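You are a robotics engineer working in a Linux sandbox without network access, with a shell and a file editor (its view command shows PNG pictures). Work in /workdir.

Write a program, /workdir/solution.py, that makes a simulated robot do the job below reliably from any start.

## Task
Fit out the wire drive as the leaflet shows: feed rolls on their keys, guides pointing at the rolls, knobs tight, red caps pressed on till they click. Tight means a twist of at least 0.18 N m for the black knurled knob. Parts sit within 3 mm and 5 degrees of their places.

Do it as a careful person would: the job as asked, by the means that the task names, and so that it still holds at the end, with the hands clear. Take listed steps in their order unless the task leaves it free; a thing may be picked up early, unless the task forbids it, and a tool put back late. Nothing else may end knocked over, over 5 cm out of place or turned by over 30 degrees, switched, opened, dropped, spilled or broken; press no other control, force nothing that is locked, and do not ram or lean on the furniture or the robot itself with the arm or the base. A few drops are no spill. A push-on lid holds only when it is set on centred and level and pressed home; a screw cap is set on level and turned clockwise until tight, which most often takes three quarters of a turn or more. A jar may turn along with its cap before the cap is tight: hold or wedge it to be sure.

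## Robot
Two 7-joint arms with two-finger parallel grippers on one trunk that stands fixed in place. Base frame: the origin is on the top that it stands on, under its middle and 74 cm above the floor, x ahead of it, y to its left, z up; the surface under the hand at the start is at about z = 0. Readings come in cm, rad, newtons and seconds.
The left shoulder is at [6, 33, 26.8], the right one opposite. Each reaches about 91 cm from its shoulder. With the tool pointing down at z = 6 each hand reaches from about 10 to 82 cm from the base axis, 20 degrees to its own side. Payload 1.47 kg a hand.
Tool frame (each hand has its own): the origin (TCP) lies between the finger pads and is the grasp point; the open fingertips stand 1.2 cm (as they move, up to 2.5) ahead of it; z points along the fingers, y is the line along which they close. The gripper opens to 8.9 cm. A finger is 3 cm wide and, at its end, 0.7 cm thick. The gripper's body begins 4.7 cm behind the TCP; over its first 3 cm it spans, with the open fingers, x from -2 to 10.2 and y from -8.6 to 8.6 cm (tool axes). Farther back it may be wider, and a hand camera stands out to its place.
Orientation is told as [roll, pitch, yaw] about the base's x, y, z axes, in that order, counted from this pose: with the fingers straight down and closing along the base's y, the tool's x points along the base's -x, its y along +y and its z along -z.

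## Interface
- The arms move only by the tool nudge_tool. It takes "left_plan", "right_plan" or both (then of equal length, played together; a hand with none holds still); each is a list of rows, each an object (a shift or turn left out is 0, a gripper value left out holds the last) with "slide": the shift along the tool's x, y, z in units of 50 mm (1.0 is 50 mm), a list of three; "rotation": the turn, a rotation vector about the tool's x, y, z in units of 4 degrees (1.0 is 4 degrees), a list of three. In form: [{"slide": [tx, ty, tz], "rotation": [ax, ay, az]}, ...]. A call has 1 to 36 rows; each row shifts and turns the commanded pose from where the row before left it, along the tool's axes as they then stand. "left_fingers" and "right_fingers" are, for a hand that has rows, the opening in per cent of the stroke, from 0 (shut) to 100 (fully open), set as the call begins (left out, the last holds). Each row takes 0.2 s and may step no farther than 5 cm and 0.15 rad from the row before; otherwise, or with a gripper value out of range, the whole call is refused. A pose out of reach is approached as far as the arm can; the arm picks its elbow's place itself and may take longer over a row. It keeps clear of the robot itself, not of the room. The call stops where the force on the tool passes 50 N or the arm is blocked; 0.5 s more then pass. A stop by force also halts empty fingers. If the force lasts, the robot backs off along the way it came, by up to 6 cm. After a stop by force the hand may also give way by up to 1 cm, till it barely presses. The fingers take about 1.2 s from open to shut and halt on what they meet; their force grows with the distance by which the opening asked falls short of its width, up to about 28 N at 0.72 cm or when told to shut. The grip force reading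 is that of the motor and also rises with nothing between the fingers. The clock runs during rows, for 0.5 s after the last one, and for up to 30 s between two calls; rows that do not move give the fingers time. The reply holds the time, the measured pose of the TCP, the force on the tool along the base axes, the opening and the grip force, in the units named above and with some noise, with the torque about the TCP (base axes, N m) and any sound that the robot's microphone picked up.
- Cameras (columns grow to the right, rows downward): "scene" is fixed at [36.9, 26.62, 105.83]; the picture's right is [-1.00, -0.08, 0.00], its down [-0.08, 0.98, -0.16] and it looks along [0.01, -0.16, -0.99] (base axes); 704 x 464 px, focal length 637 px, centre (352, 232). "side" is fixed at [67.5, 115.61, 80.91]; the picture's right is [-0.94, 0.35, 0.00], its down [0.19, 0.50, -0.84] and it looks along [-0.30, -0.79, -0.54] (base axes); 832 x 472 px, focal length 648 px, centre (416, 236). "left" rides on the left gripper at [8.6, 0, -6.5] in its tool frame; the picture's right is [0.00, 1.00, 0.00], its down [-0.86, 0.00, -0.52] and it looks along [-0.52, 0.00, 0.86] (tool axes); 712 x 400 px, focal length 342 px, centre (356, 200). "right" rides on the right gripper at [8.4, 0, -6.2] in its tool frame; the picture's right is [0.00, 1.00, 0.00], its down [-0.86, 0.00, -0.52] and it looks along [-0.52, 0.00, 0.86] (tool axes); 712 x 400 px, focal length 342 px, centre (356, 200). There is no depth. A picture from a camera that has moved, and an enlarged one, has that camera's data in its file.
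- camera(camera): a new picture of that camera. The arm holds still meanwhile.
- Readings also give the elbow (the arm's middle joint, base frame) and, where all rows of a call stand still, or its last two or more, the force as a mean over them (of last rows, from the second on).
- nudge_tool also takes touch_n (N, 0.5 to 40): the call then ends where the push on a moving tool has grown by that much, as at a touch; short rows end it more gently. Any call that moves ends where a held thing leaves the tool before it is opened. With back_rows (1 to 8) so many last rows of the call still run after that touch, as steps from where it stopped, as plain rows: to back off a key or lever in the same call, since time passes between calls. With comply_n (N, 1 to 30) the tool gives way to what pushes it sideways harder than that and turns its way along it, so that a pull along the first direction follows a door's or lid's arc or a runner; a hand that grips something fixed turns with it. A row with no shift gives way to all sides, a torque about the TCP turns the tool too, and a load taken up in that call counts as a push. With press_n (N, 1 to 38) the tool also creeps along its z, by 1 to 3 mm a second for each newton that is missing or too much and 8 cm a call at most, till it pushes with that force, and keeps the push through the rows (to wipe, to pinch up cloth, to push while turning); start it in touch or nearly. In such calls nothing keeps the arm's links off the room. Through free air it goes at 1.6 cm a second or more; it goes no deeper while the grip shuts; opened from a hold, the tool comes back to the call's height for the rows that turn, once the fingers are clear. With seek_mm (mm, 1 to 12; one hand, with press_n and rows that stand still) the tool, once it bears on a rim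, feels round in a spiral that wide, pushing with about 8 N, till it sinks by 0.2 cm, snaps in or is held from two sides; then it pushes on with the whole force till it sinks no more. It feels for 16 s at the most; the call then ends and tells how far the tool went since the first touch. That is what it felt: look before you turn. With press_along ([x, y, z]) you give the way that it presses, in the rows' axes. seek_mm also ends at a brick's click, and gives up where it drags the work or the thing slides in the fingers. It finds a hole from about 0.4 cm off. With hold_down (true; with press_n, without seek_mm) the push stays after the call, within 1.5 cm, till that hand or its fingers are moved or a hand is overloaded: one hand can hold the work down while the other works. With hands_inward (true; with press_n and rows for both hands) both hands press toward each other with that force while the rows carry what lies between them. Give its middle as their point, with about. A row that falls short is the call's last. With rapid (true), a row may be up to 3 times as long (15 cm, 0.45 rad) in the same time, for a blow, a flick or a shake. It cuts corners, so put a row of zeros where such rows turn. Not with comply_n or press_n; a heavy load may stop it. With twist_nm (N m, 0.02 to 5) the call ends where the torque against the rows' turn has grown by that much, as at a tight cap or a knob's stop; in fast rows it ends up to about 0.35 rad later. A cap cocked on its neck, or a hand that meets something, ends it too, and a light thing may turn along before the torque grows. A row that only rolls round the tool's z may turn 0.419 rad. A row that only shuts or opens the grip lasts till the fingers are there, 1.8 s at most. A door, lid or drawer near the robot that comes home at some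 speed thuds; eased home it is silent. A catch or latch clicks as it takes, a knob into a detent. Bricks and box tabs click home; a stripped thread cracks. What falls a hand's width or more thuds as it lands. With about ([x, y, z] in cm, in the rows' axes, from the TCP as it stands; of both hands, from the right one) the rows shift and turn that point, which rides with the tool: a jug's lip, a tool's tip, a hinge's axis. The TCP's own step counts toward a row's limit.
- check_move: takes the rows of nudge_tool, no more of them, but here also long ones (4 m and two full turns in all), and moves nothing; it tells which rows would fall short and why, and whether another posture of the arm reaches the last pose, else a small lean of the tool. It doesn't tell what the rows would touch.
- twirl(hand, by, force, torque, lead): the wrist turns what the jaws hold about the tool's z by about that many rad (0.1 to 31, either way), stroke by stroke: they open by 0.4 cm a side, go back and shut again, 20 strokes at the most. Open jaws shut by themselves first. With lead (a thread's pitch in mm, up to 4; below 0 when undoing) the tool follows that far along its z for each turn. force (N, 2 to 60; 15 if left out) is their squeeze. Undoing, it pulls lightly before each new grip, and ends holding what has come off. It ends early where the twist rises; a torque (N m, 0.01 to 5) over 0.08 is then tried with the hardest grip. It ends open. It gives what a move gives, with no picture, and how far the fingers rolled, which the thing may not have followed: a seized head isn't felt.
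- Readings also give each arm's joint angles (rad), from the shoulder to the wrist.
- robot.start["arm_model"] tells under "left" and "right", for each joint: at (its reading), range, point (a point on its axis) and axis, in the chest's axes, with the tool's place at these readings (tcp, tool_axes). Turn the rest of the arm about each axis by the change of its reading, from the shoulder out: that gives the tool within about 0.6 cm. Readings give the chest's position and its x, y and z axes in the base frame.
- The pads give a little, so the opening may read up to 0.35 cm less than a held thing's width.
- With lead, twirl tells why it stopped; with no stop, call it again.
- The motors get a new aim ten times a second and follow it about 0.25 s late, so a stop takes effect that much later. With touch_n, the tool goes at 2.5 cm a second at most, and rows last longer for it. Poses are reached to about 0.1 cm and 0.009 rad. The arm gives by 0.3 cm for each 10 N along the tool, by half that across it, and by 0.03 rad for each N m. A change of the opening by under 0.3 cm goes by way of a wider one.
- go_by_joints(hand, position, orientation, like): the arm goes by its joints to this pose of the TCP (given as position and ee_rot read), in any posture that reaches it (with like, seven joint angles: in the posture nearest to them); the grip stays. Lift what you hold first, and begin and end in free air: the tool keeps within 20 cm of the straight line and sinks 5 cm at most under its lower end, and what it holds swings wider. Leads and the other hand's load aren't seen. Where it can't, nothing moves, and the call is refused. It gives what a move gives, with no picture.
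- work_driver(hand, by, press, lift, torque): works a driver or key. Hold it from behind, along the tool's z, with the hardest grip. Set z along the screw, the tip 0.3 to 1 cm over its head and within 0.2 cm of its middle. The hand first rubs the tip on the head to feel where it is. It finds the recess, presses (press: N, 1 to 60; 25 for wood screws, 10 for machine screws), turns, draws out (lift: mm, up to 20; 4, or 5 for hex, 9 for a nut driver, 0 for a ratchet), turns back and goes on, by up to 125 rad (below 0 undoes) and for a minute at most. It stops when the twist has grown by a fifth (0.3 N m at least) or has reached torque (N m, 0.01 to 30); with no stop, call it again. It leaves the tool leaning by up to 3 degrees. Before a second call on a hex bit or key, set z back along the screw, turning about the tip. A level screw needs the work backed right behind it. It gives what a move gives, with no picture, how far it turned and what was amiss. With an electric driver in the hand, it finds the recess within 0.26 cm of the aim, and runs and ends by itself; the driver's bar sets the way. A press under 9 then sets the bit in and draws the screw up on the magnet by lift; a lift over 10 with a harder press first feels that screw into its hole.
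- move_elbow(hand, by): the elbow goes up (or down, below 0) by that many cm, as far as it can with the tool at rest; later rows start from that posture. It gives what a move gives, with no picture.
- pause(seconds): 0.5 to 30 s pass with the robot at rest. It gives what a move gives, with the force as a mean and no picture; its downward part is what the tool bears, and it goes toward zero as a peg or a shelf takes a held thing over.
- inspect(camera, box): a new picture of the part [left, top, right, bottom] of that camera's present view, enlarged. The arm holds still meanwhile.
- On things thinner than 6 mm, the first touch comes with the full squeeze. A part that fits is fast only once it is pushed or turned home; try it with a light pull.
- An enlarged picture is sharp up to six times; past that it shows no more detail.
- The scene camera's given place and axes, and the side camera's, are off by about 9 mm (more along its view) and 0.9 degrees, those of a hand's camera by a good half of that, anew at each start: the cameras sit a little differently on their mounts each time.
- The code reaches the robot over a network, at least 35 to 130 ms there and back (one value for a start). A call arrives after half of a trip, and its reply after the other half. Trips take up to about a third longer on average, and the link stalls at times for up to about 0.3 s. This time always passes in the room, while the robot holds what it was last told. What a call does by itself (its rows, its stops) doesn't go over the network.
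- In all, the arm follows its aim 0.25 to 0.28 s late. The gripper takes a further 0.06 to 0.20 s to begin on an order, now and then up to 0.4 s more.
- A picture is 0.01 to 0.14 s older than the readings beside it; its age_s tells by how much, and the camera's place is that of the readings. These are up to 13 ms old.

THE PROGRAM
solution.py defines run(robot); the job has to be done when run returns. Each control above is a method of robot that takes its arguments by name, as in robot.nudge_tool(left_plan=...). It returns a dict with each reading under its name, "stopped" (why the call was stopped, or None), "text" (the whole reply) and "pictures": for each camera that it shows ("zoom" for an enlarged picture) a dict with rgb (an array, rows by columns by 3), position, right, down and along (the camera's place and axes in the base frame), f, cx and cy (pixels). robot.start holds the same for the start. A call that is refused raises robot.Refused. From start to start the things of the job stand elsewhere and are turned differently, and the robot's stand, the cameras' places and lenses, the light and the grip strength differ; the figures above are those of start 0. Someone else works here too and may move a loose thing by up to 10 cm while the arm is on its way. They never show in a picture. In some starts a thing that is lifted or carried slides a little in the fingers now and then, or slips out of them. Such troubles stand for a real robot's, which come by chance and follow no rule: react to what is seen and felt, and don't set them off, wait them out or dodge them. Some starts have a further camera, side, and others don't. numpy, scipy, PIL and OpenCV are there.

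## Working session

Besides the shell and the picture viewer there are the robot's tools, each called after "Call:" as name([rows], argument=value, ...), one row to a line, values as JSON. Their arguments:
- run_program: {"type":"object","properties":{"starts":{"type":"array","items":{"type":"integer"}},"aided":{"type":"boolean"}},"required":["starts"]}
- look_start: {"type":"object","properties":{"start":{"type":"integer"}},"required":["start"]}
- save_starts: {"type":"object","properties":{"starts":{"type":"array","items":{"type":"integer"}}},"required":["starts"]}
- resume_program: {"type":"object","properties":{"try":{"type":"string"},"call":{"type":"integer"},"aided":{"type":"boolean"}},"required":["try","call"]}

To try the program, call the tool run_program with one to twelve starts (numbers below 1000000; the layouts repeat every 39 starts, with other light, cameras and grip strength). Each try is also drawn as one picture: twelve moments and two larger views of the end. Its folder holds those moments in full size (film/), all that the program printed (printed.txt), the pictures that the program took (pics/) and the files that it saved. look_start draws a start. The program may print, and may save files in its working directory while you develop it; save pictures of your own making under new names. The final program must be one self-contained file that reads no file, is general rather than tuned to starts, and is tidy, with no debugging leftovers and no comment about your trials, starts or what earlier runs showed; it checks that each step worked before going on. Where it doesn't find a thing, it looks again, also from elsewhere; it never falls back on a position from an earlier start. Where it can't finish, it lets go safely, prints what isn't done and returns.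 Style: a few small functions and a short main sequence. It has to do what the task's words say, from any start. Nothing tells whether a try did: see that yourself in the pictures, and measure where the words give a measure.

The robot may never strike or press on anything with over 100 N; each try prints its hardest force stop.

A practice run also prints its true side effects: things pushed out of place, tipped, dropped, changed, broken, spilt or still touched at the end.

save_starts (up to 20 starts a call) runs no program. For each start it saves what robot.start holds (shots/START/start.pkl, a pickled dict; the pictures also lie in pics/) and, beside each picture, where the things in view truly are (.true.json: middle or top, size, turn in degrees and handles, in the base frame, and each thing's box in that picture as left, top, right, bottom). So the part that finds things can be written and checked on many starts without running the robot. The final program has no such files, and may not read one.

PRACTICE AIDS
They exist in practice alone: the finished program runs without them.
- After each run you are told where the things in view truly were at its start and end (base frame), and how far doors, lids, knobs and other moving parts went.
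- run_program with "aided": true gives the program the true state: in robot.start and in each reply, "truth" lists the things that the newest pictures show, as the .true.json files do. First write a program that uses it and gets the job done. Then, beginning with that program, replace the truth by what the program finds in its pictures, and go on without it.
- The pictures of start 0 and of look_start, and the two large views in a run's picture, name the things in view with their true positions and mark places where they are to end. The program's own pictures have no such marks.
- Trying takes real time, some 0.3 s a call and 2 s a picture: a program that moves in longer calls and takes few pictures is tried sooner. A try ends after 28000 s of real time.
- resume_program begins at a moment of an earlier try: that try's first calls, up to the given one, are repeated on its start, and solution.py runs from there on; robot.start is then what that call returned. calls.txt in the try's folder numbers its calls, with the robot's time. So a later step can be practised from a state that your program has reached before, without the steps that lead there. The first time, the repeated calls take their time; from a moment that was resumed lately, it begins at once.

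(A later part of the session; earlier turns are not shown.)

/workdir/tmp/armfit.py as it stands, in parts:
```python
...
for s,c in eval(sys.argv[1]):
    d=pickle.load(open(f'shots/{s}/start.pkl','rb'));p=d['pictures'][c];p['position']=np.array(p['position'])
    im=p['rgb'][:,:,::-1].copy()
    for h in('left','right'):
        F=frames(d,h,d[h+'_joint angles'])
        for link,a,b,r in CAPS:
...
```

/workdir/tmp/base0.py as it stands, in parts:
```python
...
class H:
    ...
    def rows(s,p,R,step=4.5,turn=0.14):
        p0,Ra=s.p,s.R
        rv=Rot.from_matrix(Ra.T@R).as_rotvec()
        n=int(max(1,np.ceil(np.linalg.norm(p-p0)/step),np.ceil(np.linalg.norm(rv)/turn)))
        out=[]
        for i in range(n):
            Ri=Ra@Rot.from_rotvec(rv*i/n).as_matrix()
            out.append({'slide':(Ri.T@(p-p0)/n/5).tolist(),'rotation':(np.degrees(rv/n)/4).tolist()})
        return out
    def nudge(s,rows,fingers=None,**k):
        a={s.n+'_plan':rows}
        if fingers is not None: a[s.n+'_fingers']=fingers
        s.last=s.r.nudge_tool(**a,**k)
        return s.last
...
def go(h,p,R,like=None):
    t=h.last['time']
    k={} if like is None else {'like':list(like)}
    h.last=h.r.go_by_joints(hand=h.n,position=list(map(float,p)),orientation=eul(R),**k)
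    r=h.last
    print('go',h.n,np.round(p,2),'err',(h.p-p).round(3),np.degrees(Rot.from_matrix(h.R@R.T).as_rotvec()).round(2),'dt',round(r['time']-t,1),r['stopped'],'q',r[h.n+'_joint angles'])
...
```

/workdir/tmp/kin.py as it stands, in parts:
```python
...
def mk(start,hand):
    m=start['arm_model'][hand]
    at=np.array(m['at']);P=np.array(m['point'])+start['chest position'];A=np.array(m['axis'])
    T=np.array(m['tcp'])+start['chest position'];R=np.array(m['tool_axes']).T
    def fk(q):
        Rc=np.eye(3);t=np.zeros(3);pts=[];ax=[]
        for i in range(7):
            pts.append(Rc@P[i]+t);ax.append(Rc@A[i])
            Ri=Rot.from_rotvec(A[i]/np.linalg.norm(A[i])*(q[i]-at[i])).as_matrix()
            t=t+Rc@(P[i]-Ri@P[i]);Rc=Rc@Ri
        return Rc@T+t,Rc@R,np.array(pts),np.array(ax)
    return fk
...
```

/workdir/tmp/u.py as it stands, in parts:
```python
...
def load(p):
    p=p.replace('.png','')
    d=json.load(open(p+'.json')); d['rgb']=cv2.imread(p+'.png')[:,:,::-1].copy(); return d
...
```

View /workdir/tmp/m1.png

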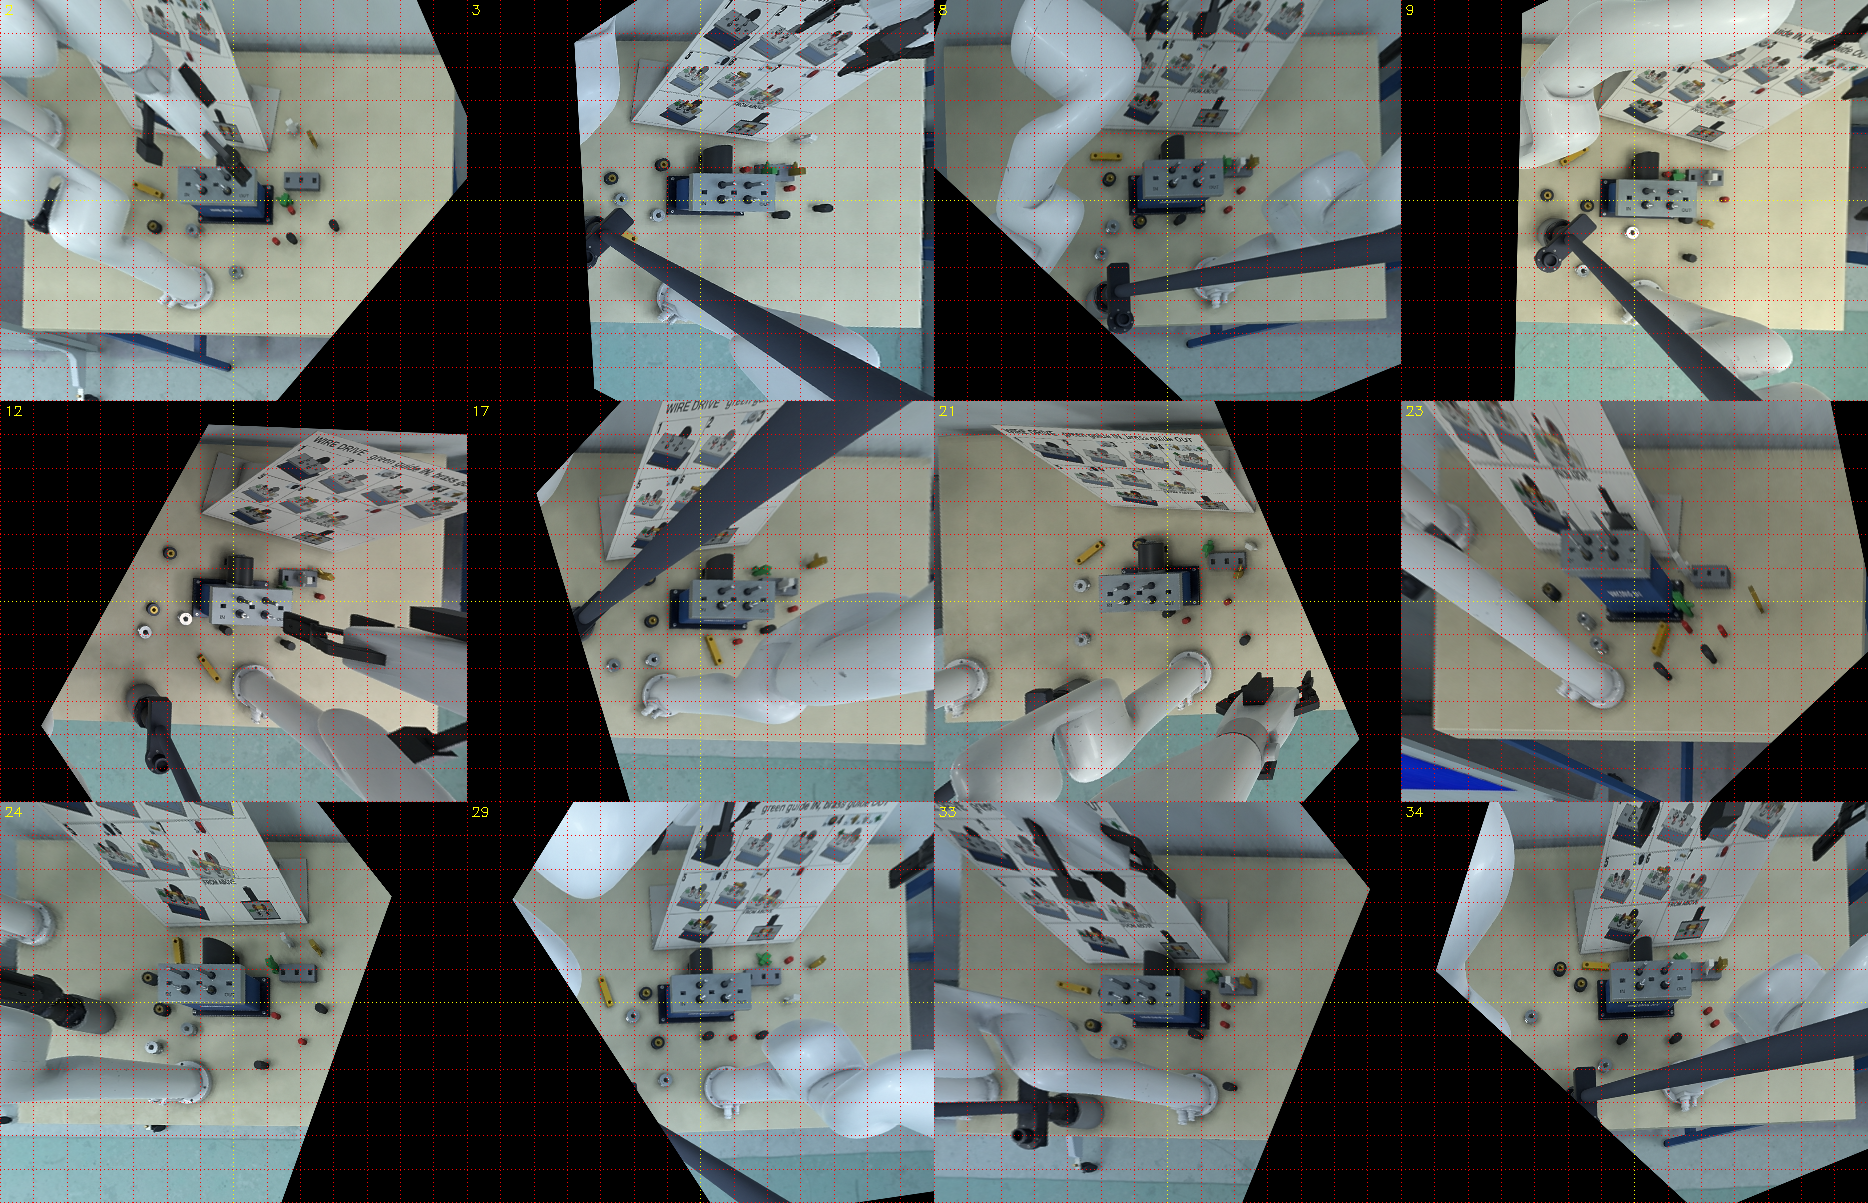

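```bash
cd /workdir; cat > src/a_geometry.py <<'E'
"""Fit out the wire drive: feed rolls, pressure rolls, guides, knobs, bridge, caps.

Lengths are in cm, angles in rad, and poses are 4 x 4 matrices in the robot's base frame.
"""
from dataclasses import dataclass, field
from itertools import product

import cv2
import numpy as np
from numpy import pi
from numpy.linalg import inv, norm
from scipy import ndimage
from scipy.optimize import least_squares
from scipy.spatial.transform import Rotation


class Failed(Exception):
    """A step did not work."""


# ---------------------------------------------------------------- geometry

def pose(x=0.0, y=0.0, z=0.0, rx=0.0, ry=0.0, rz=0.0):
    """A shift, and a turn about the fixed x, y and z axes in that order."""
    T = np.eye(4)
    T[:3, :3] = Rotation.from_euler("xyz", [rx, ry, rz]).as_matrix()
    T[:3, 3] = x, y, z
    return T


def apply(T, points):
    return np.asarray(points, float) @ T[:3, :3].T + T[:3, 3]


def turn_of(T):
    return Rotation.from_matrix(T[..., :3, :3]).as_rotvec()


def yaw_of(T):
    return np.arctan2(T[1, 0], T[0, 0])


def apart(A, B):
    return norm(A[:3, 3] - B[:3, 3])


def wrap(angle):
    return (angle + pi) % (2 * pi) - pi


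def circle(count):
    return np.arange(count) * 2 * pi / count


def box(T, x, y, z, rounding=0.0):
    """A solid that spans the given ranges in frame T, with its upright edges rounded."""
    low, high = np.array([x, y, z], float).T
    return inv(T @ pose(*(low + high) / 2)), (high - low) / 2, rounding


def post(T, radius, z):
    return box(T, (-radius, radius), (-radius, radius), z, radius)


def distance(solids, points):
    """Distance of each point from the nearest solid, below 0 inside it."""
    flat = points.reshape(-1, 3).astype(np.float32)
    nearest = np.full(len(flat), 99, np.float32)
    for T, half, rounding in solids:
        x, y, z = (np.abs(T[:3, :3].astype(np.float32) @ flat.T + T[:3, 3:].astype(np.float32))
                   - (half - [rounding, rounding, 0]).astype(np.float32)[:, None])
        r = np.hypot(np.maximum(x, 0), np.maximum(y, 0)) + np.minimum(np.maximum(x, y), 0) - rounding
        d = np.hypot(np.maximum(r, 0), np.maximum(z, 0)) + np.minimum(np.maximum(r, z), 0)
        nearest = np.minimum(nearest, d)
    return nearest.reshape(points.shape[:-1])


def gap(solids, poses, balls):
    """For each pose, the clearance of the balls (x, y, z, radius) that ride on it."""
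    points = balls[:, :3] @ poses[..., :3, :3].swapaxes(-1, -2) + poses[..., None, :3, 3]
    return (distance(solids, points) - balls[:, 3]).min(-1)


def beads(a, b, radius, spacing):
    """Balls in a row from a to b."""
    count = 1 + int(np.ceil(norm(np.subtract(a, b)) / spacing))
    return np.c_[np.linspace(a, b, count), np.full(count, radius)]


E
cat > src/b_arm.py <<'E'
# ---------------------------------------------------------------- the robot

ORIGIN = np.eye(4)
DOWN = pose(ry=pi)
STROKE = 8.9
# The right arm stretched upward, from its foot: link, two ends and radius. The left is its mirror image.
LINKS = [(2, (0, 7.5, 26.8), (0, 7.5, 39), 4.8), (2, (0, 0, 40), (0, 0, 47), 5),
         (3, (0, 0, 47), (5.3, 0, 56), 5), (4, (5.3, -9, 56), (-2.5, -9, 67), 4.5),
         (5, (-2.5, 0, 68), (-2.5, 0, 77), 4.5), (5, (-2.5, -6.5, 84), (-2.5, -5.5, 90.4), 3.8),
         (6, (-2.5, 0, 90.4), (-10.1, 0, 90.4), 4.2), (6, (-10.1, 0, 87), (-10.1, 0, 99), 4.2)]
TRUNK = [post(pose(-1), 4.9, (0, 11)), box(ORIGIN, (-12, 6), (-3.2, 3.2), (9, 11.5), 1),
         post(pose(-1, 0, 11, ry=-0.233), 2.2, (0, 120))]
# Starting values for joints 3, 5 and 6: the plain posture, then those that reach near the arm's own foot.
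POSTURES = [(0, 0, 1.1)] + [(s * a, s * b, c) for s in (1, -1) for a, b, c in
                            ((0.8, 0.3, 1.1), (1.3, 1.2, 1.2), (0, 1.6, 0.3), (0.3, 2.6, -0.9), (-0.5, 2.4, -0.9))]


def fingertip(opening):
    """How far the fingertips stand ahead of the TCP."""
    return np.sqrt(5.5 ** 2 - (opening / 2 - 0.9) ** 2) - 2.99


def finger_balls(opening):
    """Points on the outside of both fingers."""
    rows = [beads((-half, opening / 2 + out, fingertip(opening) - back),
                  (half, opening / 2 + out, fingertip(opening) - back), 0, 0.75)
            for back, out, half in ((0, 0, 1.5), (0, 0.7, 1.5), (1, 0.7, 1.5), (1, 1.2, 0.9), (2, 0, 1.5),
                                    (2, 0.7, 1.5), (2.4, 1.2, 0.9), (3.8, 0, 1.5), (3.8, 0.7, 1.5),
                                    (3.8, 2.0, 1.1), (5, 3.3, 1.1), (6.1, 4.1, 1.1))]
    side = np.vstack(rows)
    return np.vstack([side, side * [1, -1, 1, 1]])


def body_balls():
    """The gripper's body with its knuckles, motor box and camera."""
    return np.vstack([beads((0, -4, -6.7), (0, 4, -6.7), 2.1, 1.4), beads((0, -6, -7), (0, 6, -7), 1.5, 12),
                      beads((0, -3, -9.5), (0, 3, -9.5), 3, 2), beads((0, -2, -13), (0, 2, -13), 3.9, 2),
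                      beads((-4, -1.5, -9.5), (-4, 1.5, -9.5), 1.8, 1.5), beads((3, 0, -12), (9, 0, -8), 1, 1.5),
                      beads((9.2, 0, -7.3), (9.2, 0, -7.3), 2.5, 1)])


BODY = body_balls()


class Arm:
    """One arm: its kinematics and shape, and the calls that move it."""

    def __init__(self, robot, name):
        self.robot, self.name, self.reply = robot, name, robot.start
        model, chest = robot.start["arm_model"][name], np.array(robot.start["chest position"])
        self.limits = np.array(model["range"]).T + [[0.07], [-0.07]]
        self.axes, self.points = np.array(model["axis"]), model["point"] + chest
        self.at, self.tcp = np.array(model["at"]), np.eye(4)
        self.tcp[:3, :3], self.tcp[:3, 3] = np.transpose(model["tool_axes"]), model["tcp"] + chest
        self.foot = pose(*self.points[0, :2])
        self.side = np.sign(self.axes[0, 2])
        upright = self.frames(np.zeros(7))
        self.links = []
        for link, a, b, radius in LINKS:
            ends = apply(inv(upright[link]) @ self.foot, np.array([a, b]) * [1, self.side, 1])
            self.links.append((link, beads(*ends, radius, 4)))
        self.column = [post(self.foot, 6.4, (0, 1.2)), post(self.foot, 5.2, (0, 32)),
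                       box(self.foot, (-9.5, 0), (-2.5, 2.5), (0, 5))]

    def frames(self, q):
        """How each link has moved from the model's posture, for joint angles q (..., 7)."""
        T = np.broadcast_to(ORIGIN, q.shape[:-1] + (4, 4))
        frames = [T]
        for i, (axis, point) in enumerate(zip(self.axes, self.points)):
            K = np.zeros((4, 4))
            K[:3, :3] = np.cross(np.eye(3), axis / norm(axis))
            K[:3, 3] = -K[:3, :3] @ point
            angle = (q[..., i] - self.at[i])[..., None, None]
            T = T @ (ORIGIN + np.sin(angle) * K + (1 - np.cos(angle)) * K @ K)
            frames.append(T)
        return frames

    def forward(self, q):
        return self.frames(q)[7] @ self.tcp

    def inverse(self, goals, q, steps=14):
        """Joint angles near q for each of the goals, and whether they reach it."""
        q = np.array(np.broadcast_to(q, (len(goals), 7)), float)
        for _ in range(steps):
            frames = np.stack(self.frames(q), 1)
            T = frames[:, 7] @ self.tcp
            error = np.c_[goals[:, :3, 3] - T[:, :3, 3], 20 * turn_of(goals @ T.swapaxes(1, 2))]
            axes = np.einsum("nkij,kj->nki", frames[:, :7, :3, :3], self.axes)
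            points = np.einsum("nkij,kj->nki", frames[:, :7, :3, :3], self.points) + frames[:, :7, :3, 3]
            J = np.concatenate([np.cross(axes, T[:, None, :3, 3] - points), 20 * axes], 2)
            J[:, :6] *= np.where((q <= self.limits[0]) | (q >= self.limits[1]), 0.1, 1)[:, :6, None]
            step = (J @ np.linalg.solve(J.swapaxes(1, 2) @ J + 0.1 * np.eye(6), error[..., None]))[..., 0]
            q += step / np.maximum(1, np.abs(step).max(1, keepdims=True) / 0.5)
            q[:, :6] = np.clip(q[:, :6], *self.limits[:, :6])
        return q, norm(error, axis=1) < 0.05

    def solve(self, goals, posture):
        """Joint angles for each of the goals in a kind of posture, and whether they reach it."""
        wrist = (goals @ [0, 0, -24.7, 1])[:, :3] - self.foot[:3, 3]
        reach = np.clip((norm(wrist[:, :2], axis=1) - 30) / 40, 0, 1)
        q = np.tile([0, -0.5, posture[0], 2.7, posture[1], posture[2], 0.0], (len(goals), 1))
        q += np.outer(reach, [0, 1.2, 0, -1.6, 0, 0.3, 0])
        offset = self.forward(q)[:, :2, 3] - self.foot[:2, 3]
        q[:, 0] = self.side * wrap(np.arctan2(wrist[:, 1], wrist[:, 0]) - np.arctan2(offset[:, 1], offset[:, 0]))
        twist = self.forward(q).swapaxes(1, 2) @ goals
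        q[:, 6] = self.side * np.arctan2(twist[:, 1, 0] - twist[:, 0, 1], twist[:, 0, 0] + twist[:, 1, 1])
        q, reached = self.inverse(goals, q, 18)
        q[:, 6] = wrap(q[:, 6])
        return q, reached & (np.abs(q[:, 6]) < self.limits[1, 6] - 0.15)

    def link_gap(self, solids, q):
        """Clearance of the links from the solids, and of the wrist and hand from the arm's own base."""
        frames = self.frames(q)
        own = self.column + [post(frames[0][(0,) * (q.ndim - 1)] @ self.foot, 5, (0, 32))]
        gaps = [gap(solids + (own if link > 4 else []), frames[link], balls) for link, balls in self.links]
        for link, balls in self.links[:2]:
            for late, moving in self.links[5:] + [(7, np.c_[apply(self.tcp, BODY[:, :3]), BODY[:, 3]])]:
                between = inv(frames[link]) @ frames[late]
                points = moving[:, :3] @ between[..., :3, :3].swapaxes(-1, -2) + between[..., None, :3, 3]
                spans = norm(points[..., None, :] - balls[:, :3], axis=-1) - balls[:, 3] - moving[:, 3:]
                gaps.append(spans.min((-1, -2)))
        return np.min(gaps, 0)

    def solids(self):
        """The arm as it stands, as an obstacle for the other one."""
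        frames = self.frames(self.q)
        groups = [(frames[link], balls) for link, balls in self.links]
        groups.append((self.tool, np.array([[0, 0, -1, 5], [0, 0, -8, 7], [9, 0, -7, 3.0]])))
        return self.column + [post(pose(*apply(T, ball[:3])), ball[3], (-ball[3], ball[3]))
                              for T, balls in groups for ball in balls[::max(1, len(balls) // 2)]]

    def read(self, what):
        return np.array(self.reply[f"{self.name}_{what}"])

    @property
    def q(self):
        return self.read("joint angles")

    @property
    def tool(self):
        return pose(*self.read("position"), *self.read("ee_rot")) @ DOWN

    @property
    def opening(self):
        return float(self.read("width"))

    def call(self, control, **arguments):
        try:
            self.reply = getattr(self.robot, control)(**arguments)
        except self.robot.Refused as refusal:
            raise Failed(f"{control} was refused: {refusal}")
        return self.reply["stopped"]

    def nudge(self, rows, opening=None, **options):
        if opening is not None:
            options[f"{self.name}_fingers"] = float(np.clip(100 * opening / STROKE, 0, 100))
        return self.call("nudge_tool", **{f"{self.name}_plan": rows}, **options)

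    def rows(self, goal, step):
        """Rows along the straight line from the tool to the goal."""
        change = inv(self.tool) @ goal
        shift, turn = change[:3, 3], turn_of(change)
        count = int(np.clip(np.ceil(max(norm(shift) / step, norm(turn) / 0.12)), 1, 34))
        return [{"slide": Rotation.from_rotvec(-turn * i / count).apply(shift / count / 5).tolist(),
                 "rotation": (np.degrees(turn / count) / 4).tolist()} for i in range(count)]

    def glide(self, goal, step=2.0, **options):
        """Go straight to the goal and come to rest; returns why it stopped early, if it did."""
        return self.nudge(self.rows(goal, step) + [{}], **options)

    def can_glide(self, goal):
        return "fall short" not in self.robot.check_move(**{f"{self.name}_plan": self.rows(goal, 3)})["text"]

    def grip(self, opening):
        self.nudge([{}], opening)

    def swing(self, goal):
        """Go to the joint angles, in short pieces so that the way stays the one that was checked."""
        start = self.q
        for q in np.linspace(start, goal, 2 + int(np.abs(goal - start)[:6].max() / 0.9))[1:]:
            T = self.forward(q)
            orientation = Rotation.from_matrix((T @ DOWN)[:3, :3]).as_euler("xyz")
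            stopped = self.call("go_by_joints", hand=self.name, position=T[:3, 3].tolist(),
                                orientation=orientation.tolist(), like=q.tolist())
            if stopped or np.abs(self.q - q).max() > 0.3:
                raise Failed(f"the {self.name} arm did not arrive ({stopped})")


E
cat > tmp/t_ik.py <<'E'
import pickle,time
exec(open('src/a_geometry.py').read()+open('src/b_arm.py').read())
np.set_printoptions(precision=2,suppress=True,linewidth=150)
class Rb: pass
r=Rb();r.start=pickle.load(open('shots/0/start.pkl','rb'))
for name in('left','right'):
    a=Arm(r,name);print(apart(a.forward(a.q),a.tool),turn_of(inv(a.forward(a.q))@a.tool))
    for rad in (10,12,14,17,20,23,30,50,70):
        goals=np.array([a.foot@pose(rad,0,2.7,rz=y)@DOWN for y in circle(12)])
        t=time.time();best=np.full(12,-9.);bq=np.zeros((12,7));bi=np.zeros(12,int)
        for i,P in enumerate(POSTURES):
            q,ok=a.solve(goals,P);g=np.where(ok,np.minimum(a.link_gap([],q),gap(a.column,goals,BODY)),-9)
            g=np.minimum(g,3)
            m=g>best+.1;best[m]=g[m];bq[m]=q[m];bi[m]=i
        print(rad,best.round(1),bi,bq[best.argmax()],round(time.time()-t,2))
E
python3 tmp/t_ik.py
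```

```text
0.05955979459622177 [ 0. -0.  0.]
10 [-6.9 -2.7 -1.  -2.7 -1.  -1.2 -1.  -1.2 -1.  -2.7 -1.  -2.7] [4 4 4 4 9 4 4 4 4 4 4 4] [ 0.26 -0.29  0.15  3.06  2.96 -0.36 -2.11] 0.44
12 [-4.9 -1.6  0.7 -0.7  0.7  0.8  1.   0.8  0.7 -0.7  0.7 -1.6] [4 4 4 4 5 4 4 4 4 4 4 4] [ 0.34 -0.2   0.25  3.02  2.79 -0.36 -1.99] 0.31
14 [-2.9 -0.1  2.6  1.3  2.6  2.8  2.9  2.8  2.6  1.3  2.6 -0.1] [4 4 4 4 9 4 4 4 4 4 4 4] [ 0.33 -0.15  0.19  2.97  2.73 -0.35 -2.05] 0.31
17 [0.1 2.4 3.  3.  3.  3.  3.  3.  3.  3.  3.  2.4] [4 4 4 4 9 4 4 4 4 4 4 4] [ 0.32 -0.08  0.13  2.89  2.66 -0.35  2.07] 0.43
20 [3. 3. 3. 3. 3. 3. 3. 3. 3. 3. 3. 3.] [0 4 0 0 0 0 0 0 0 0 0 0] [ 0.05 -0.28 -0.26  3.    0.25  0.66  2.81] 0.72
23 [3. 3. 3. 3. 3. 3. 3. 3. 3. 3. 3. 3.] [0 4 0 0 0 0 0 0 0 0 0 0] [ 0.08 -0.16 -0.23  2.89  0.27  0.67  2.78] 0.57
30 [3. 3. 3. 3. 3. 3. 3. 3. 3. 3. 3. 3.] [0 4 0 0 0 0 0 0 0 0 0 0] [ 0.07  0.03 -0.14  2.66  0.24  0.68  2.75] 0.54
50 [3. 3. 3. 3. 3. 3. 3. 3. 3. 3. 3. 3.] [3 0 0 0 0 0 0 0 0 0 0 0] [ 0.92  0.54 -0.73  2.37  0.77  0.08  2.6 ] 0.54Traceback (most recent call last):
  File "/workdir/tmp/t_ik.py", line 12, in <module>
    q,ok=a.solve(goals,P);g=np.where(ok,np.minimum(a.link_gap([],q),gap(a.column,goals,BODY)),-9)
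         ~~~~~~~^^^^^^^^^
  File "<string>", line 196, in solve
  File "<string>", line 176, in inverse
  File "<string>", line 36, in turn_of
  File "scipy/spatial/transform/_rotation.pyx", line 1143, in scipy.spatial.transform._rotation.Rotation.from_matrix
ValueError: Non-positive determinant (left-handed or null coordinate frame) in rotation matrix 0: [[2636.34 2041.27 -293.95]
 [1144.29  886.7  -127.59]
 [  94.49   72.17  -10.86]].
```

```bash
cd /workdir; sed -i 's/20 \* turn_of(goals @ T.swapaxes(1, 2))/20 * turn_of(goals @ inv(T))/; s/twist = self.forward(q).swapaxes(1, 2) @ goals/twist = inv(self.forward(q)) @ goals/' src/b_arm.py; sed -i '/own = self.column + \[post(frames/d; s/solids + (own if link > 4 else \[\])/solids + (self.column if link > 4 else [])/' src/b_arm.py; python3 tmp/t_ik.py | head -11
```

```text
0.05955979459622177 [ 0. -0.  0.]
10 [-6.9 -2.7 -1.  -2.7 -1.  -1.2 -1.  -1.2 -1.  -2.7 -1.  -2.7] [4 4 4 4 4 5 5 4 4 4 4 4] [ 1.08 -0.42 -0.69  3.09  2.52 -0.46 -2.14] 0.36
12 [-4.9 -1.6  0.7 -0.7  0.7  0.8  1.   0.8  0.7 -0.7  0.7 -1.6] [4 4 4 4 4 5 5 4 4 4 4 4] [ 1.29 -0.44 -0.9   3.05  2.38 -0.5  -2.  ] 0.35
14 [-2.9 -0.1  2.6  1.3  2.6  2.8  3.   2.8  2.6  1.3  2.6 -0.1] [4 4 4 4 4 5 5 4 4 4 4 4] [ 1.28 -0.31 -0.99  2.95  2.51 -0.44 -2.25] 0.42
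17 [0.1 2.4 3.  3.  3.  3.  3.  3.  3.  3.  3.  2.4] [4 4 4 4 4 4 5 4 4 4 4 4] [ 1.22 -0.06 -1.15  2.78  2.98 -0.39  1.26] 0.4
20 [3. 3. 3. 3. 3. 3. 3. 3. 3. 3. 3. 3.] [4 4 4 4 4 4 5 4 4 4 4 4] [-0.8   0.08  0.86  2.68  2.98 -0.41  0.2 ] 0.39
23 [3. 3. 3. 3. 3. 3. 3. 3. 3. 3. 3. 3.] [4 4 4 4 4 4 5 4 4 4 4 4] [-0.42  0.15  0.47  2.58  2.98 -0.44  0.19] 0.38
30 [3. 3. 3. 3. 3. 3. 3. 3. 3. 3. 3. 3.] [4 0 0 0 0 0 0 0 0 0 0 0] [-0.21  0.31  0.26  2.32  2.98 -0.53  0.17] 0.4
50 [3. 3. 3. 3. 3. 3. 3. 3. 3. 3. 3. 3.] [1 0 0 0 0 0 0 0 0 0 0 0] [-0.59  0.51  0.59  2.11 -0.46  0.66 -2.82] 0.39
70 [-9.  3.  3.  3.  3.  3.  3.  3.  3.  3.  3.  3.] [0 0 0 0 0 0 0 0 0 0 0 0] [-0.    1.08  0.    0.96  0.    1.1  -2.62] 0.52
0.03658909925266484 [ 0. -0.  0.]
```

```bash
cd /workdir; python3 - <<'E'
s=open('src/b_arm.py').read()
s=s.replace('''    def solve(self, goals, posture):
        """Joint angles for each of the goals in a kind of posture, and whether they reach it."""
''','''    def solve(self, goals, postures):
        """Joint angles for each of the goals in its kind of posture, and whether they reach it."""
''').replace('''        q = np.tile([0, -0.5, posture[0], 2.7, posture[1], posture[2], 0.0], (len(goals), 1))
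''','''        q = np.tile([0, -0.5, 0, 2.7, 0, 0, 0], (len(goals), 1))
        q[:, [2, 4, 5]] = postures
''')
open('src/b_arm.py','w').write(s)
E
cat > src/c_plan.py <<'E'
# ---------------------------------------------------------------- ways through the room

def hand_balls(opening, load=None):
    """The whole hand in the tool's frame, with what it carries."""
    return np.vstack([finger_balls(opening), BODY] + ([] if load is None else [load]))


def postures_for(arm, solids, goals, hovers):
    """For each goal, the cost and the angles of the best posture at its hover pose that also reaches the goal."""
    count, kinds = len(goals), len(POSTURES)
    q, reached = arm.solve(np.repeat(goals, kinds, 0), np.tile(POSTURES, (count, 1)))
    above, reached_above = arm.inverse(np.repeat(hovers, kinds, 0), q, 8)
    both = np.stack([q, above], 1)
    slack = np.minimum(both - arm.limits[0], arm.limits[1] - both).min((1, 2))
    good = reached & reached_above & (slack > 0.03) & (np.abs(q - above).max(1) < 0.9)
    cost = np.full(len(q), np.inf)
    if good.any():
        room = arm.link_gap(solids, both[good]).min(1)
        cost[good] = (np.where(room < 0.3, np.inf, 0.3 * np.maximum(0, 3 - room))
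                      + 3 * np.maximum(0, 0.3 - slack[good]) + 0.2 * np.abs(q[good, 2])
                      + np.abs(above[good] - arm.q) @ [0.05, 0.05, 0.1, 0.05, 0.15, 0.05, 0.04])
    best = cost.reshape(count, kinds).argmin(1) + kinds * np.arange(count)
    return cost[best], above[best]


def route(arm, goal, solids, load=None):
    """Joint angles to pass on a clear way from where the arm stands to the goal."""
    hand = hand_balls(arm.opening, load)

    def room(q):
        return np.minimum(arm.link_gap(solids, q) + 1, gap(solids + arm.column, arm.forward(q), hand))

    def clear(a, b):
        q = np.linspace(a, b, 3 + int(np.abs(b - a) @ [14, 14, 10, 10, 6, 6, 3]))
        from_ends = norm(q[:, None] - ends, axis=2)
        return (room(q) >= np.minimum(2.5, at_ends - 0.15 + 3 * from_ends).min(1)).all()

    def raised(q, height):
        T = arm.forward(q)
        return arm.inverse((pose(z=max(0, height - T[2, 3])) @ T)[None], q)[0][0].clip(*arm.limits)

    ends = np.array([arm.q, goal])
    at_ends = room(ends)
    chance = np.random.default_rng(0)
    for attempt in range(120):
        height = (0, 19, 26, 34)[min(attempt, 3) if attempt < 4 else 1 + attempt % 3]
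        vias = [raised(q, height) for q in ends] if height else []
        if attempt >= 4:
            middle = np.mean(vias, 0) + chance.normal(0, 0.25 + attempt / 200, 7)
            vias.insert(1, middle.clip(*arm.limits))
        way = [ends[0], *vias, goal]
        if all(clear(a, b) for a, b in zip(way, way[1:])):
            for i in range(len(way) - 2, 0, -1):
                if clear(way[i - 1], way[i + 1]):
                    del way[i]
            return way[1:]
    raise Failed(f"no clear way for the {arm.name} arm")


E
cat > tmp/ex3.py <<'E'
import json
def room_solids(D,L):
    return [box(ORIGIN,(-200,200),(-200,200),(-50,0)),box(D,(-200,200),(42,99),(0-20,200)),box(D,(-11,11),(-6,6),(-8,0)),box(D,(-4.5,4.5),(-3,3),(0,3.4)),box(D,(-3,3),(0,14),(-8,-1)),
      box(L@pose(0,-9.65,0,rx=-.52),(-21,21),(0,15),(0,31))]
CAM=np.eye(4);CAM[:3,:3]=np.array([[0,1,0],[-.8554,0,-.518],[-.518,0,.8554]]).T;CAM[:3,3]=8.56,0,-6.46
LOG=[]
def shot(arm,pt=None,half=3):
    if pt is None: r=arm.robot.camera(camera=arm.name)
    else:
        q=apply(inv(arm.tool@CAM),pt);u,v=356+342*q[0]/q[2],200+342*q[1]/q[2];s=342*half/q[2]
        r=arm.robot.inspect(camera=arm.name,box=[int(x) for x in(max(0,u-s*1.78),max(0,v-s),min(712,u+s*1.78),min(400,v+s))])
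    p=list(r['pictures'].values())[0]
    LOG.append(dict({k:v for k,v in p.items() if k!='rgb'},p=arm.tool[:3,3].tolist(),R=arm.tool[:3,:3].tolist(),w=arm.opening,hand=arm.name))
    for h in('left','right'): json.dump([l for l in LOG if l['hand']==h],open(h+'_log.json','w'),default=lambda a:np.asarray(a).tolist())
def goto(arm,other,S,goals,to=None):
    goals=np.array(goals);S=S+other.solids()
    g=gap(S+arm.column,goals,hand_balls(arm.opening))
    c,q=postures_for(arm,S,goals if to is None else np.array(to),goals);c[g<1]=np.inf
    if not np.isfinite(c.min()): print('none',goals[0][:3,3].round(1),g.round(1));return False
    i=c.argmin();t=arm.reply['time']
    try:
        way=route(arm,q[i],S)
        for w in way: arm.swing(w)
    except Failed as e: print('FAIL',e,q[i].round(2),arm.q);return False
    print(arm.name,goals[i][:3,3].round(1),'vias',len(way),'dt',round(arm.reply['time']-t,1),'q',arm.q,'dq',np.abs(arm.q-q[i]).max().round(3),'err',apart(arm.tool,goals[i]).round(2))
    arm.nudge([{}]);return True
def view(pt,d,yaw,pitch): return pose(*pt,0,pitch,yaw)@DOWN@pose(*(-d*CAM[:3,2]-CAM[:3,3]))
def run(robot):
    L,R=Arm(robot,'left'),Arm(robot,'right')
    D=pose(32.94,16.65,7.6,rz=-2.353)
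    S=room_solids(D,pose(60.4,3.7,0,rz=np.radians(-135)))+TRUNK
    for p in ([30.9,-.9],[33.8,-8],[10.3,2.4],[13.3,15.2],[21.3,9.6]): S.append(post(pose(*p),2,(0,3.6)))
    h=R
    for yaw,pitch in [(-0.8,0),(0.3,.4),(0.8,-.3),(2,0)]:
        if goto(R,L,S,[view(D[:3,3],18,yaw+k,pitch) for k in(0,.2,-.2)]): shot(R,D[:3,3],6.5)
    for pt,yaw in (([30.9,-.9,1.8],np.radians(73)),([33.8,-8,1.8],np.radians(126)),([16.7,-17.8,.8],2.4),([10.3,2.4,1.8],2.27),([23.5,-2,1.3],2.35)):
        for pitch in (-.6,.45):
            if goto(R,L,S,[view(pt,d,yaw+k,pitch) for k in(0,pi) for d in (19,25)]): shot(R,pt,3 if pt[0]!=23.5 else 6)
    goto(R,L,S,[pose(30,-35,30,rz=y)@DOWN for y in circle(8)])
    pt=[13.3,15.2,1.3]
    if goto(L,R,S,[view(pt,20,y,-.6) for y in circle(12)]): shot(L,pt,3)
    L.grip(0)
    for T,z in ((pose(16,42,0),0),(D@pose(8,2.8),7.6)):
        if goto(L,R,S,[T@pose(0,0,10,rz=y)@DOWN for y in circle(12)],[T@pose(0,0,2.5,rz=y)@DOWN for y in circle(12)]):
            print('can',L.can_glide(L.tool@pose(z=7.5)))
            g=L.tool@pose(z=6.5);print(L.glide(g),(inv(g)@L.tool)[:3,3].round(2),L.q)
            print(L.glide(L.tool@pose(z=1.6),.1,touch_n=2),L.tool[:3,3],L.read('force'))
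            L.nudge([{}]*3);print(L.tool[:3,3],L.read('force'));shot(L)
            L.glide(L.tool@pose(z=-8))
    L.grip(3.6)
    for y in(-.35,-1.92):
        goto(L,R,S,[pose(50,50,14,rz=y)@DOWN])
        p=robot.start['pictures']['side'];q=(np.array([50,50,20])-p['position'])@np.array([p['right'],p['down'],p['along']]).T
        u,v=p['cx']+p['f']*q[0]/q[2],p['cy']+p['f']*q[1]/q[2]
        robot.inspect(camera='side',box=[int(u-110),int(v-62),int(u+110),int(v+62)]);shot(L)
E
cat src/a_geometry.py src/b_arm.py src/c_plan.py tmp/ex3.py > solution.py
```

```text
(no output)
```

Call:
run_program(starts=[0])

```text
start 0: the program ran to its end; ended at 119 s after 90 calls; force stops 0; side effects: none; picture: runs/008_start0/film.png
truly, at the start (base frame, cm): silver feed roll middle [33.3, 35.2, 0.6], turned 143.0 degrees; black pressure roll middle [46.7, 25.5, 0.6], turned -168.0 degrees; silver feed roll middle [42.2, 35.3, 0.6], turned 86.0 degrees; black pressure roll middle [58.0, 29.3, 0.6], turned -54.0 degrees; yellow bridge middle [26.6, 26.4, 0.5], turned -156.0 degrees; green inlet guide middle [30.9, -0.9, 1.8], turned 163.0 degrees; white double guide middle [33.8, -8.0, 1.8], turned -144.0 degrees; brass outlet guide middle [10.3, 2.4, 1.8], turned 40.0 degrees; black knurled knob middle [13.3, 15.2, 1.3], turned -151.0 degrees; red axle cap middle [13.2, -0.7, 0.8], turned -137.0 degrees; black knurled knob middle [21.3, 9.6, 1.3], turned -8.0 degrees; red axle cap middle [16.7, -17.8, 0.8], turned -129.0 degrees; leaflet middle [60.4, 3.7, 13.3], turned -135.0 degrees
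truly, at the end (base frame, cm): silver feed roll middle [33.3, 35.2, 0.6], turned 143.0 degrees; black pressure roll middle [46.7, 25.5, 0.6], turned -168.0 degrees; silver feed roll middle [42.2, 35.3, 0.6], turned 86.0 degrees; black pressure roll middle [58.0, 29.3, 0.6], turned -54.0 degrees; yellow bridge middle [26.6, 26.4, 0.5], turned -156.0 degrees; green inlet guide middle [30.9, -0.9, 1.8], turned 163.0 degrees; white double guide middle [33.8, -8.0, 1.8], turned -144.0 degrees; brass outlet guide middle [10.3, 2.4, 1.8], turned 40.0 degrees; black knurled knob middle [13.3, 15.2, 1.3], turned -151.0 degrees; red axle cap middle [13.2, -0.7, 0.8], turned -137.0 degrees; black knurled knob middle [21.3, 9.6, 1.3], turned -8.0 degrees; red axle cap middle [16.7, -17.8, 0.8], turned -129.0 degrees
6.5] vias 1 dt 5.9 q [ 1.08   0.361 -0.021  1.756  0.01   1.025  1.998] dq 0.021 err 0.06
right [29.  -7.2  9.2] vias 1 dt 4.5 q [ 0.85  -0.281  0.063  2.875  1.684  0.222  1.157] dq 0.011 err 0.12
right [30.2 -3.3 17.1] vias 1 dt 4.3 q [ 0.555 -0.466  0.314  2.773  0.707  0.492 -0.988] dq 0.012 err 0.07
right [29.9 -2.7  9.2] vias 1 dt 3.3 q [ 1.121  0.18   0.045  2.281 -0.579  1.094 -0.653] dq 0.051 err 0.05
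right [32.  -5.5 11.2] vias 2 dt 5.8 q [ 0.977  0.01   0.047  2.405 -0.511  0.972  2.307] dq 0.021 err 0.05
right [ 21.6 -22.2   8.2] vias 1 dt 3.8 q [ 0.218 -0.401 -0.112  2.932  0.461  1.073  0.545] dq 0.013 err 0.04
right [ 14.8 -16.1  16.1] vias 1 dt 3.8 q [ 1.375 -0.768  0.129  2.875 -0.279  1.314  2.309] dq 0.064 err 0.02
right [14.5 -2.6  9.2] vias 1 dt 3.5 q [ 0.956 -0.319  0.087  2.88   1.096  0.677  0.993] dq 0.024 err 0.03
right [11.9  0.5 17.1] vias 1 dt 4.0 q [ 1.025 -0.531  0.182  2.773  0.71   0.799 -1.562] dq 0.022 err 0.04
right [28.1 -6.7  8.7] vias 1 dt 3.6 q [ 0.499 -0.038  0.068  2.588  0.78   0.902  0.768] dq 0.018 err 0.06
right [25.7 -4.2 10.7] vias 2 dt 5.8 q [ 0.646 -0.166  0.108  2.634  0.672  0.812 -2.101] dq 0.053 err 0.02
right [ 30. -35.  30.] vias 1 dt 2.6 q [-8.400e-02 -8.460e-01  0.000e+00  2.512e+00  2.000e-03  1.473e+00
 -2.438e+00] dq 0.004 err 0.04
left [13.3  7.7  9.1] vias 2 dt 76.9 q [ 1.302  0.042  0.079  2.438 -0.117  1.26  -0.119] dq 0.067 err 0.06
left [16. 42. 10.] vias 1 dt 6.5 q [ 0.321 -0.654 -0.682  2.915  2.594 -0.84   0.133] dq 0.012 err 0.11
can True
None [-0.09  0.05 -0.16] [ 0.438 -0.353 -0.871  2.958  2.538 -0.49   0.141]
stopped in row 14 (left hand): the force on the tool changed by as much as was asked; the commanded pose now lies on the row's line, as far along as the tool got [15.92 42.02  2.45] [0.1 0.1 0. ]
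[15.92 42.01  2.45] [ 0.2 -0.1 -0.3]
left [29.3  9.  17.6] vias 1 dt 5.8 q [ 7.98e-01 -4.00e-01  2.00e-03  2.59e+00  2.00e-03  9.49e-01  1.20e-02] dq 0.006 err 0.05
can True
None [ 0.01 -0.02  0.02] [ 0.791 -0.264  0.009  2.686  0.007  0.719  0.009]
stopped in row 11 (left hand): the force on the tool changed by as much as was asked; the commanded pose now lies on the row's line, as far along as the tool got [29.28  9.   10.24] [ 1.  -0.2  0.7]
[29.29  9.   10.24] [-0.5 -0.2  0. ]
left [50. 50. 14.] vias 1 dt 4.4 q [-0.367  0.117 -0.005  2.168  0.007  0.859  2.416] dq 0.007 err 0.05
left [50. 50. 14.] vias 1 dt 2.9 q [-0.433  0.119  0.063  2.169 -0.007  0.855  0.857] dq 0.064 err 0.02
```

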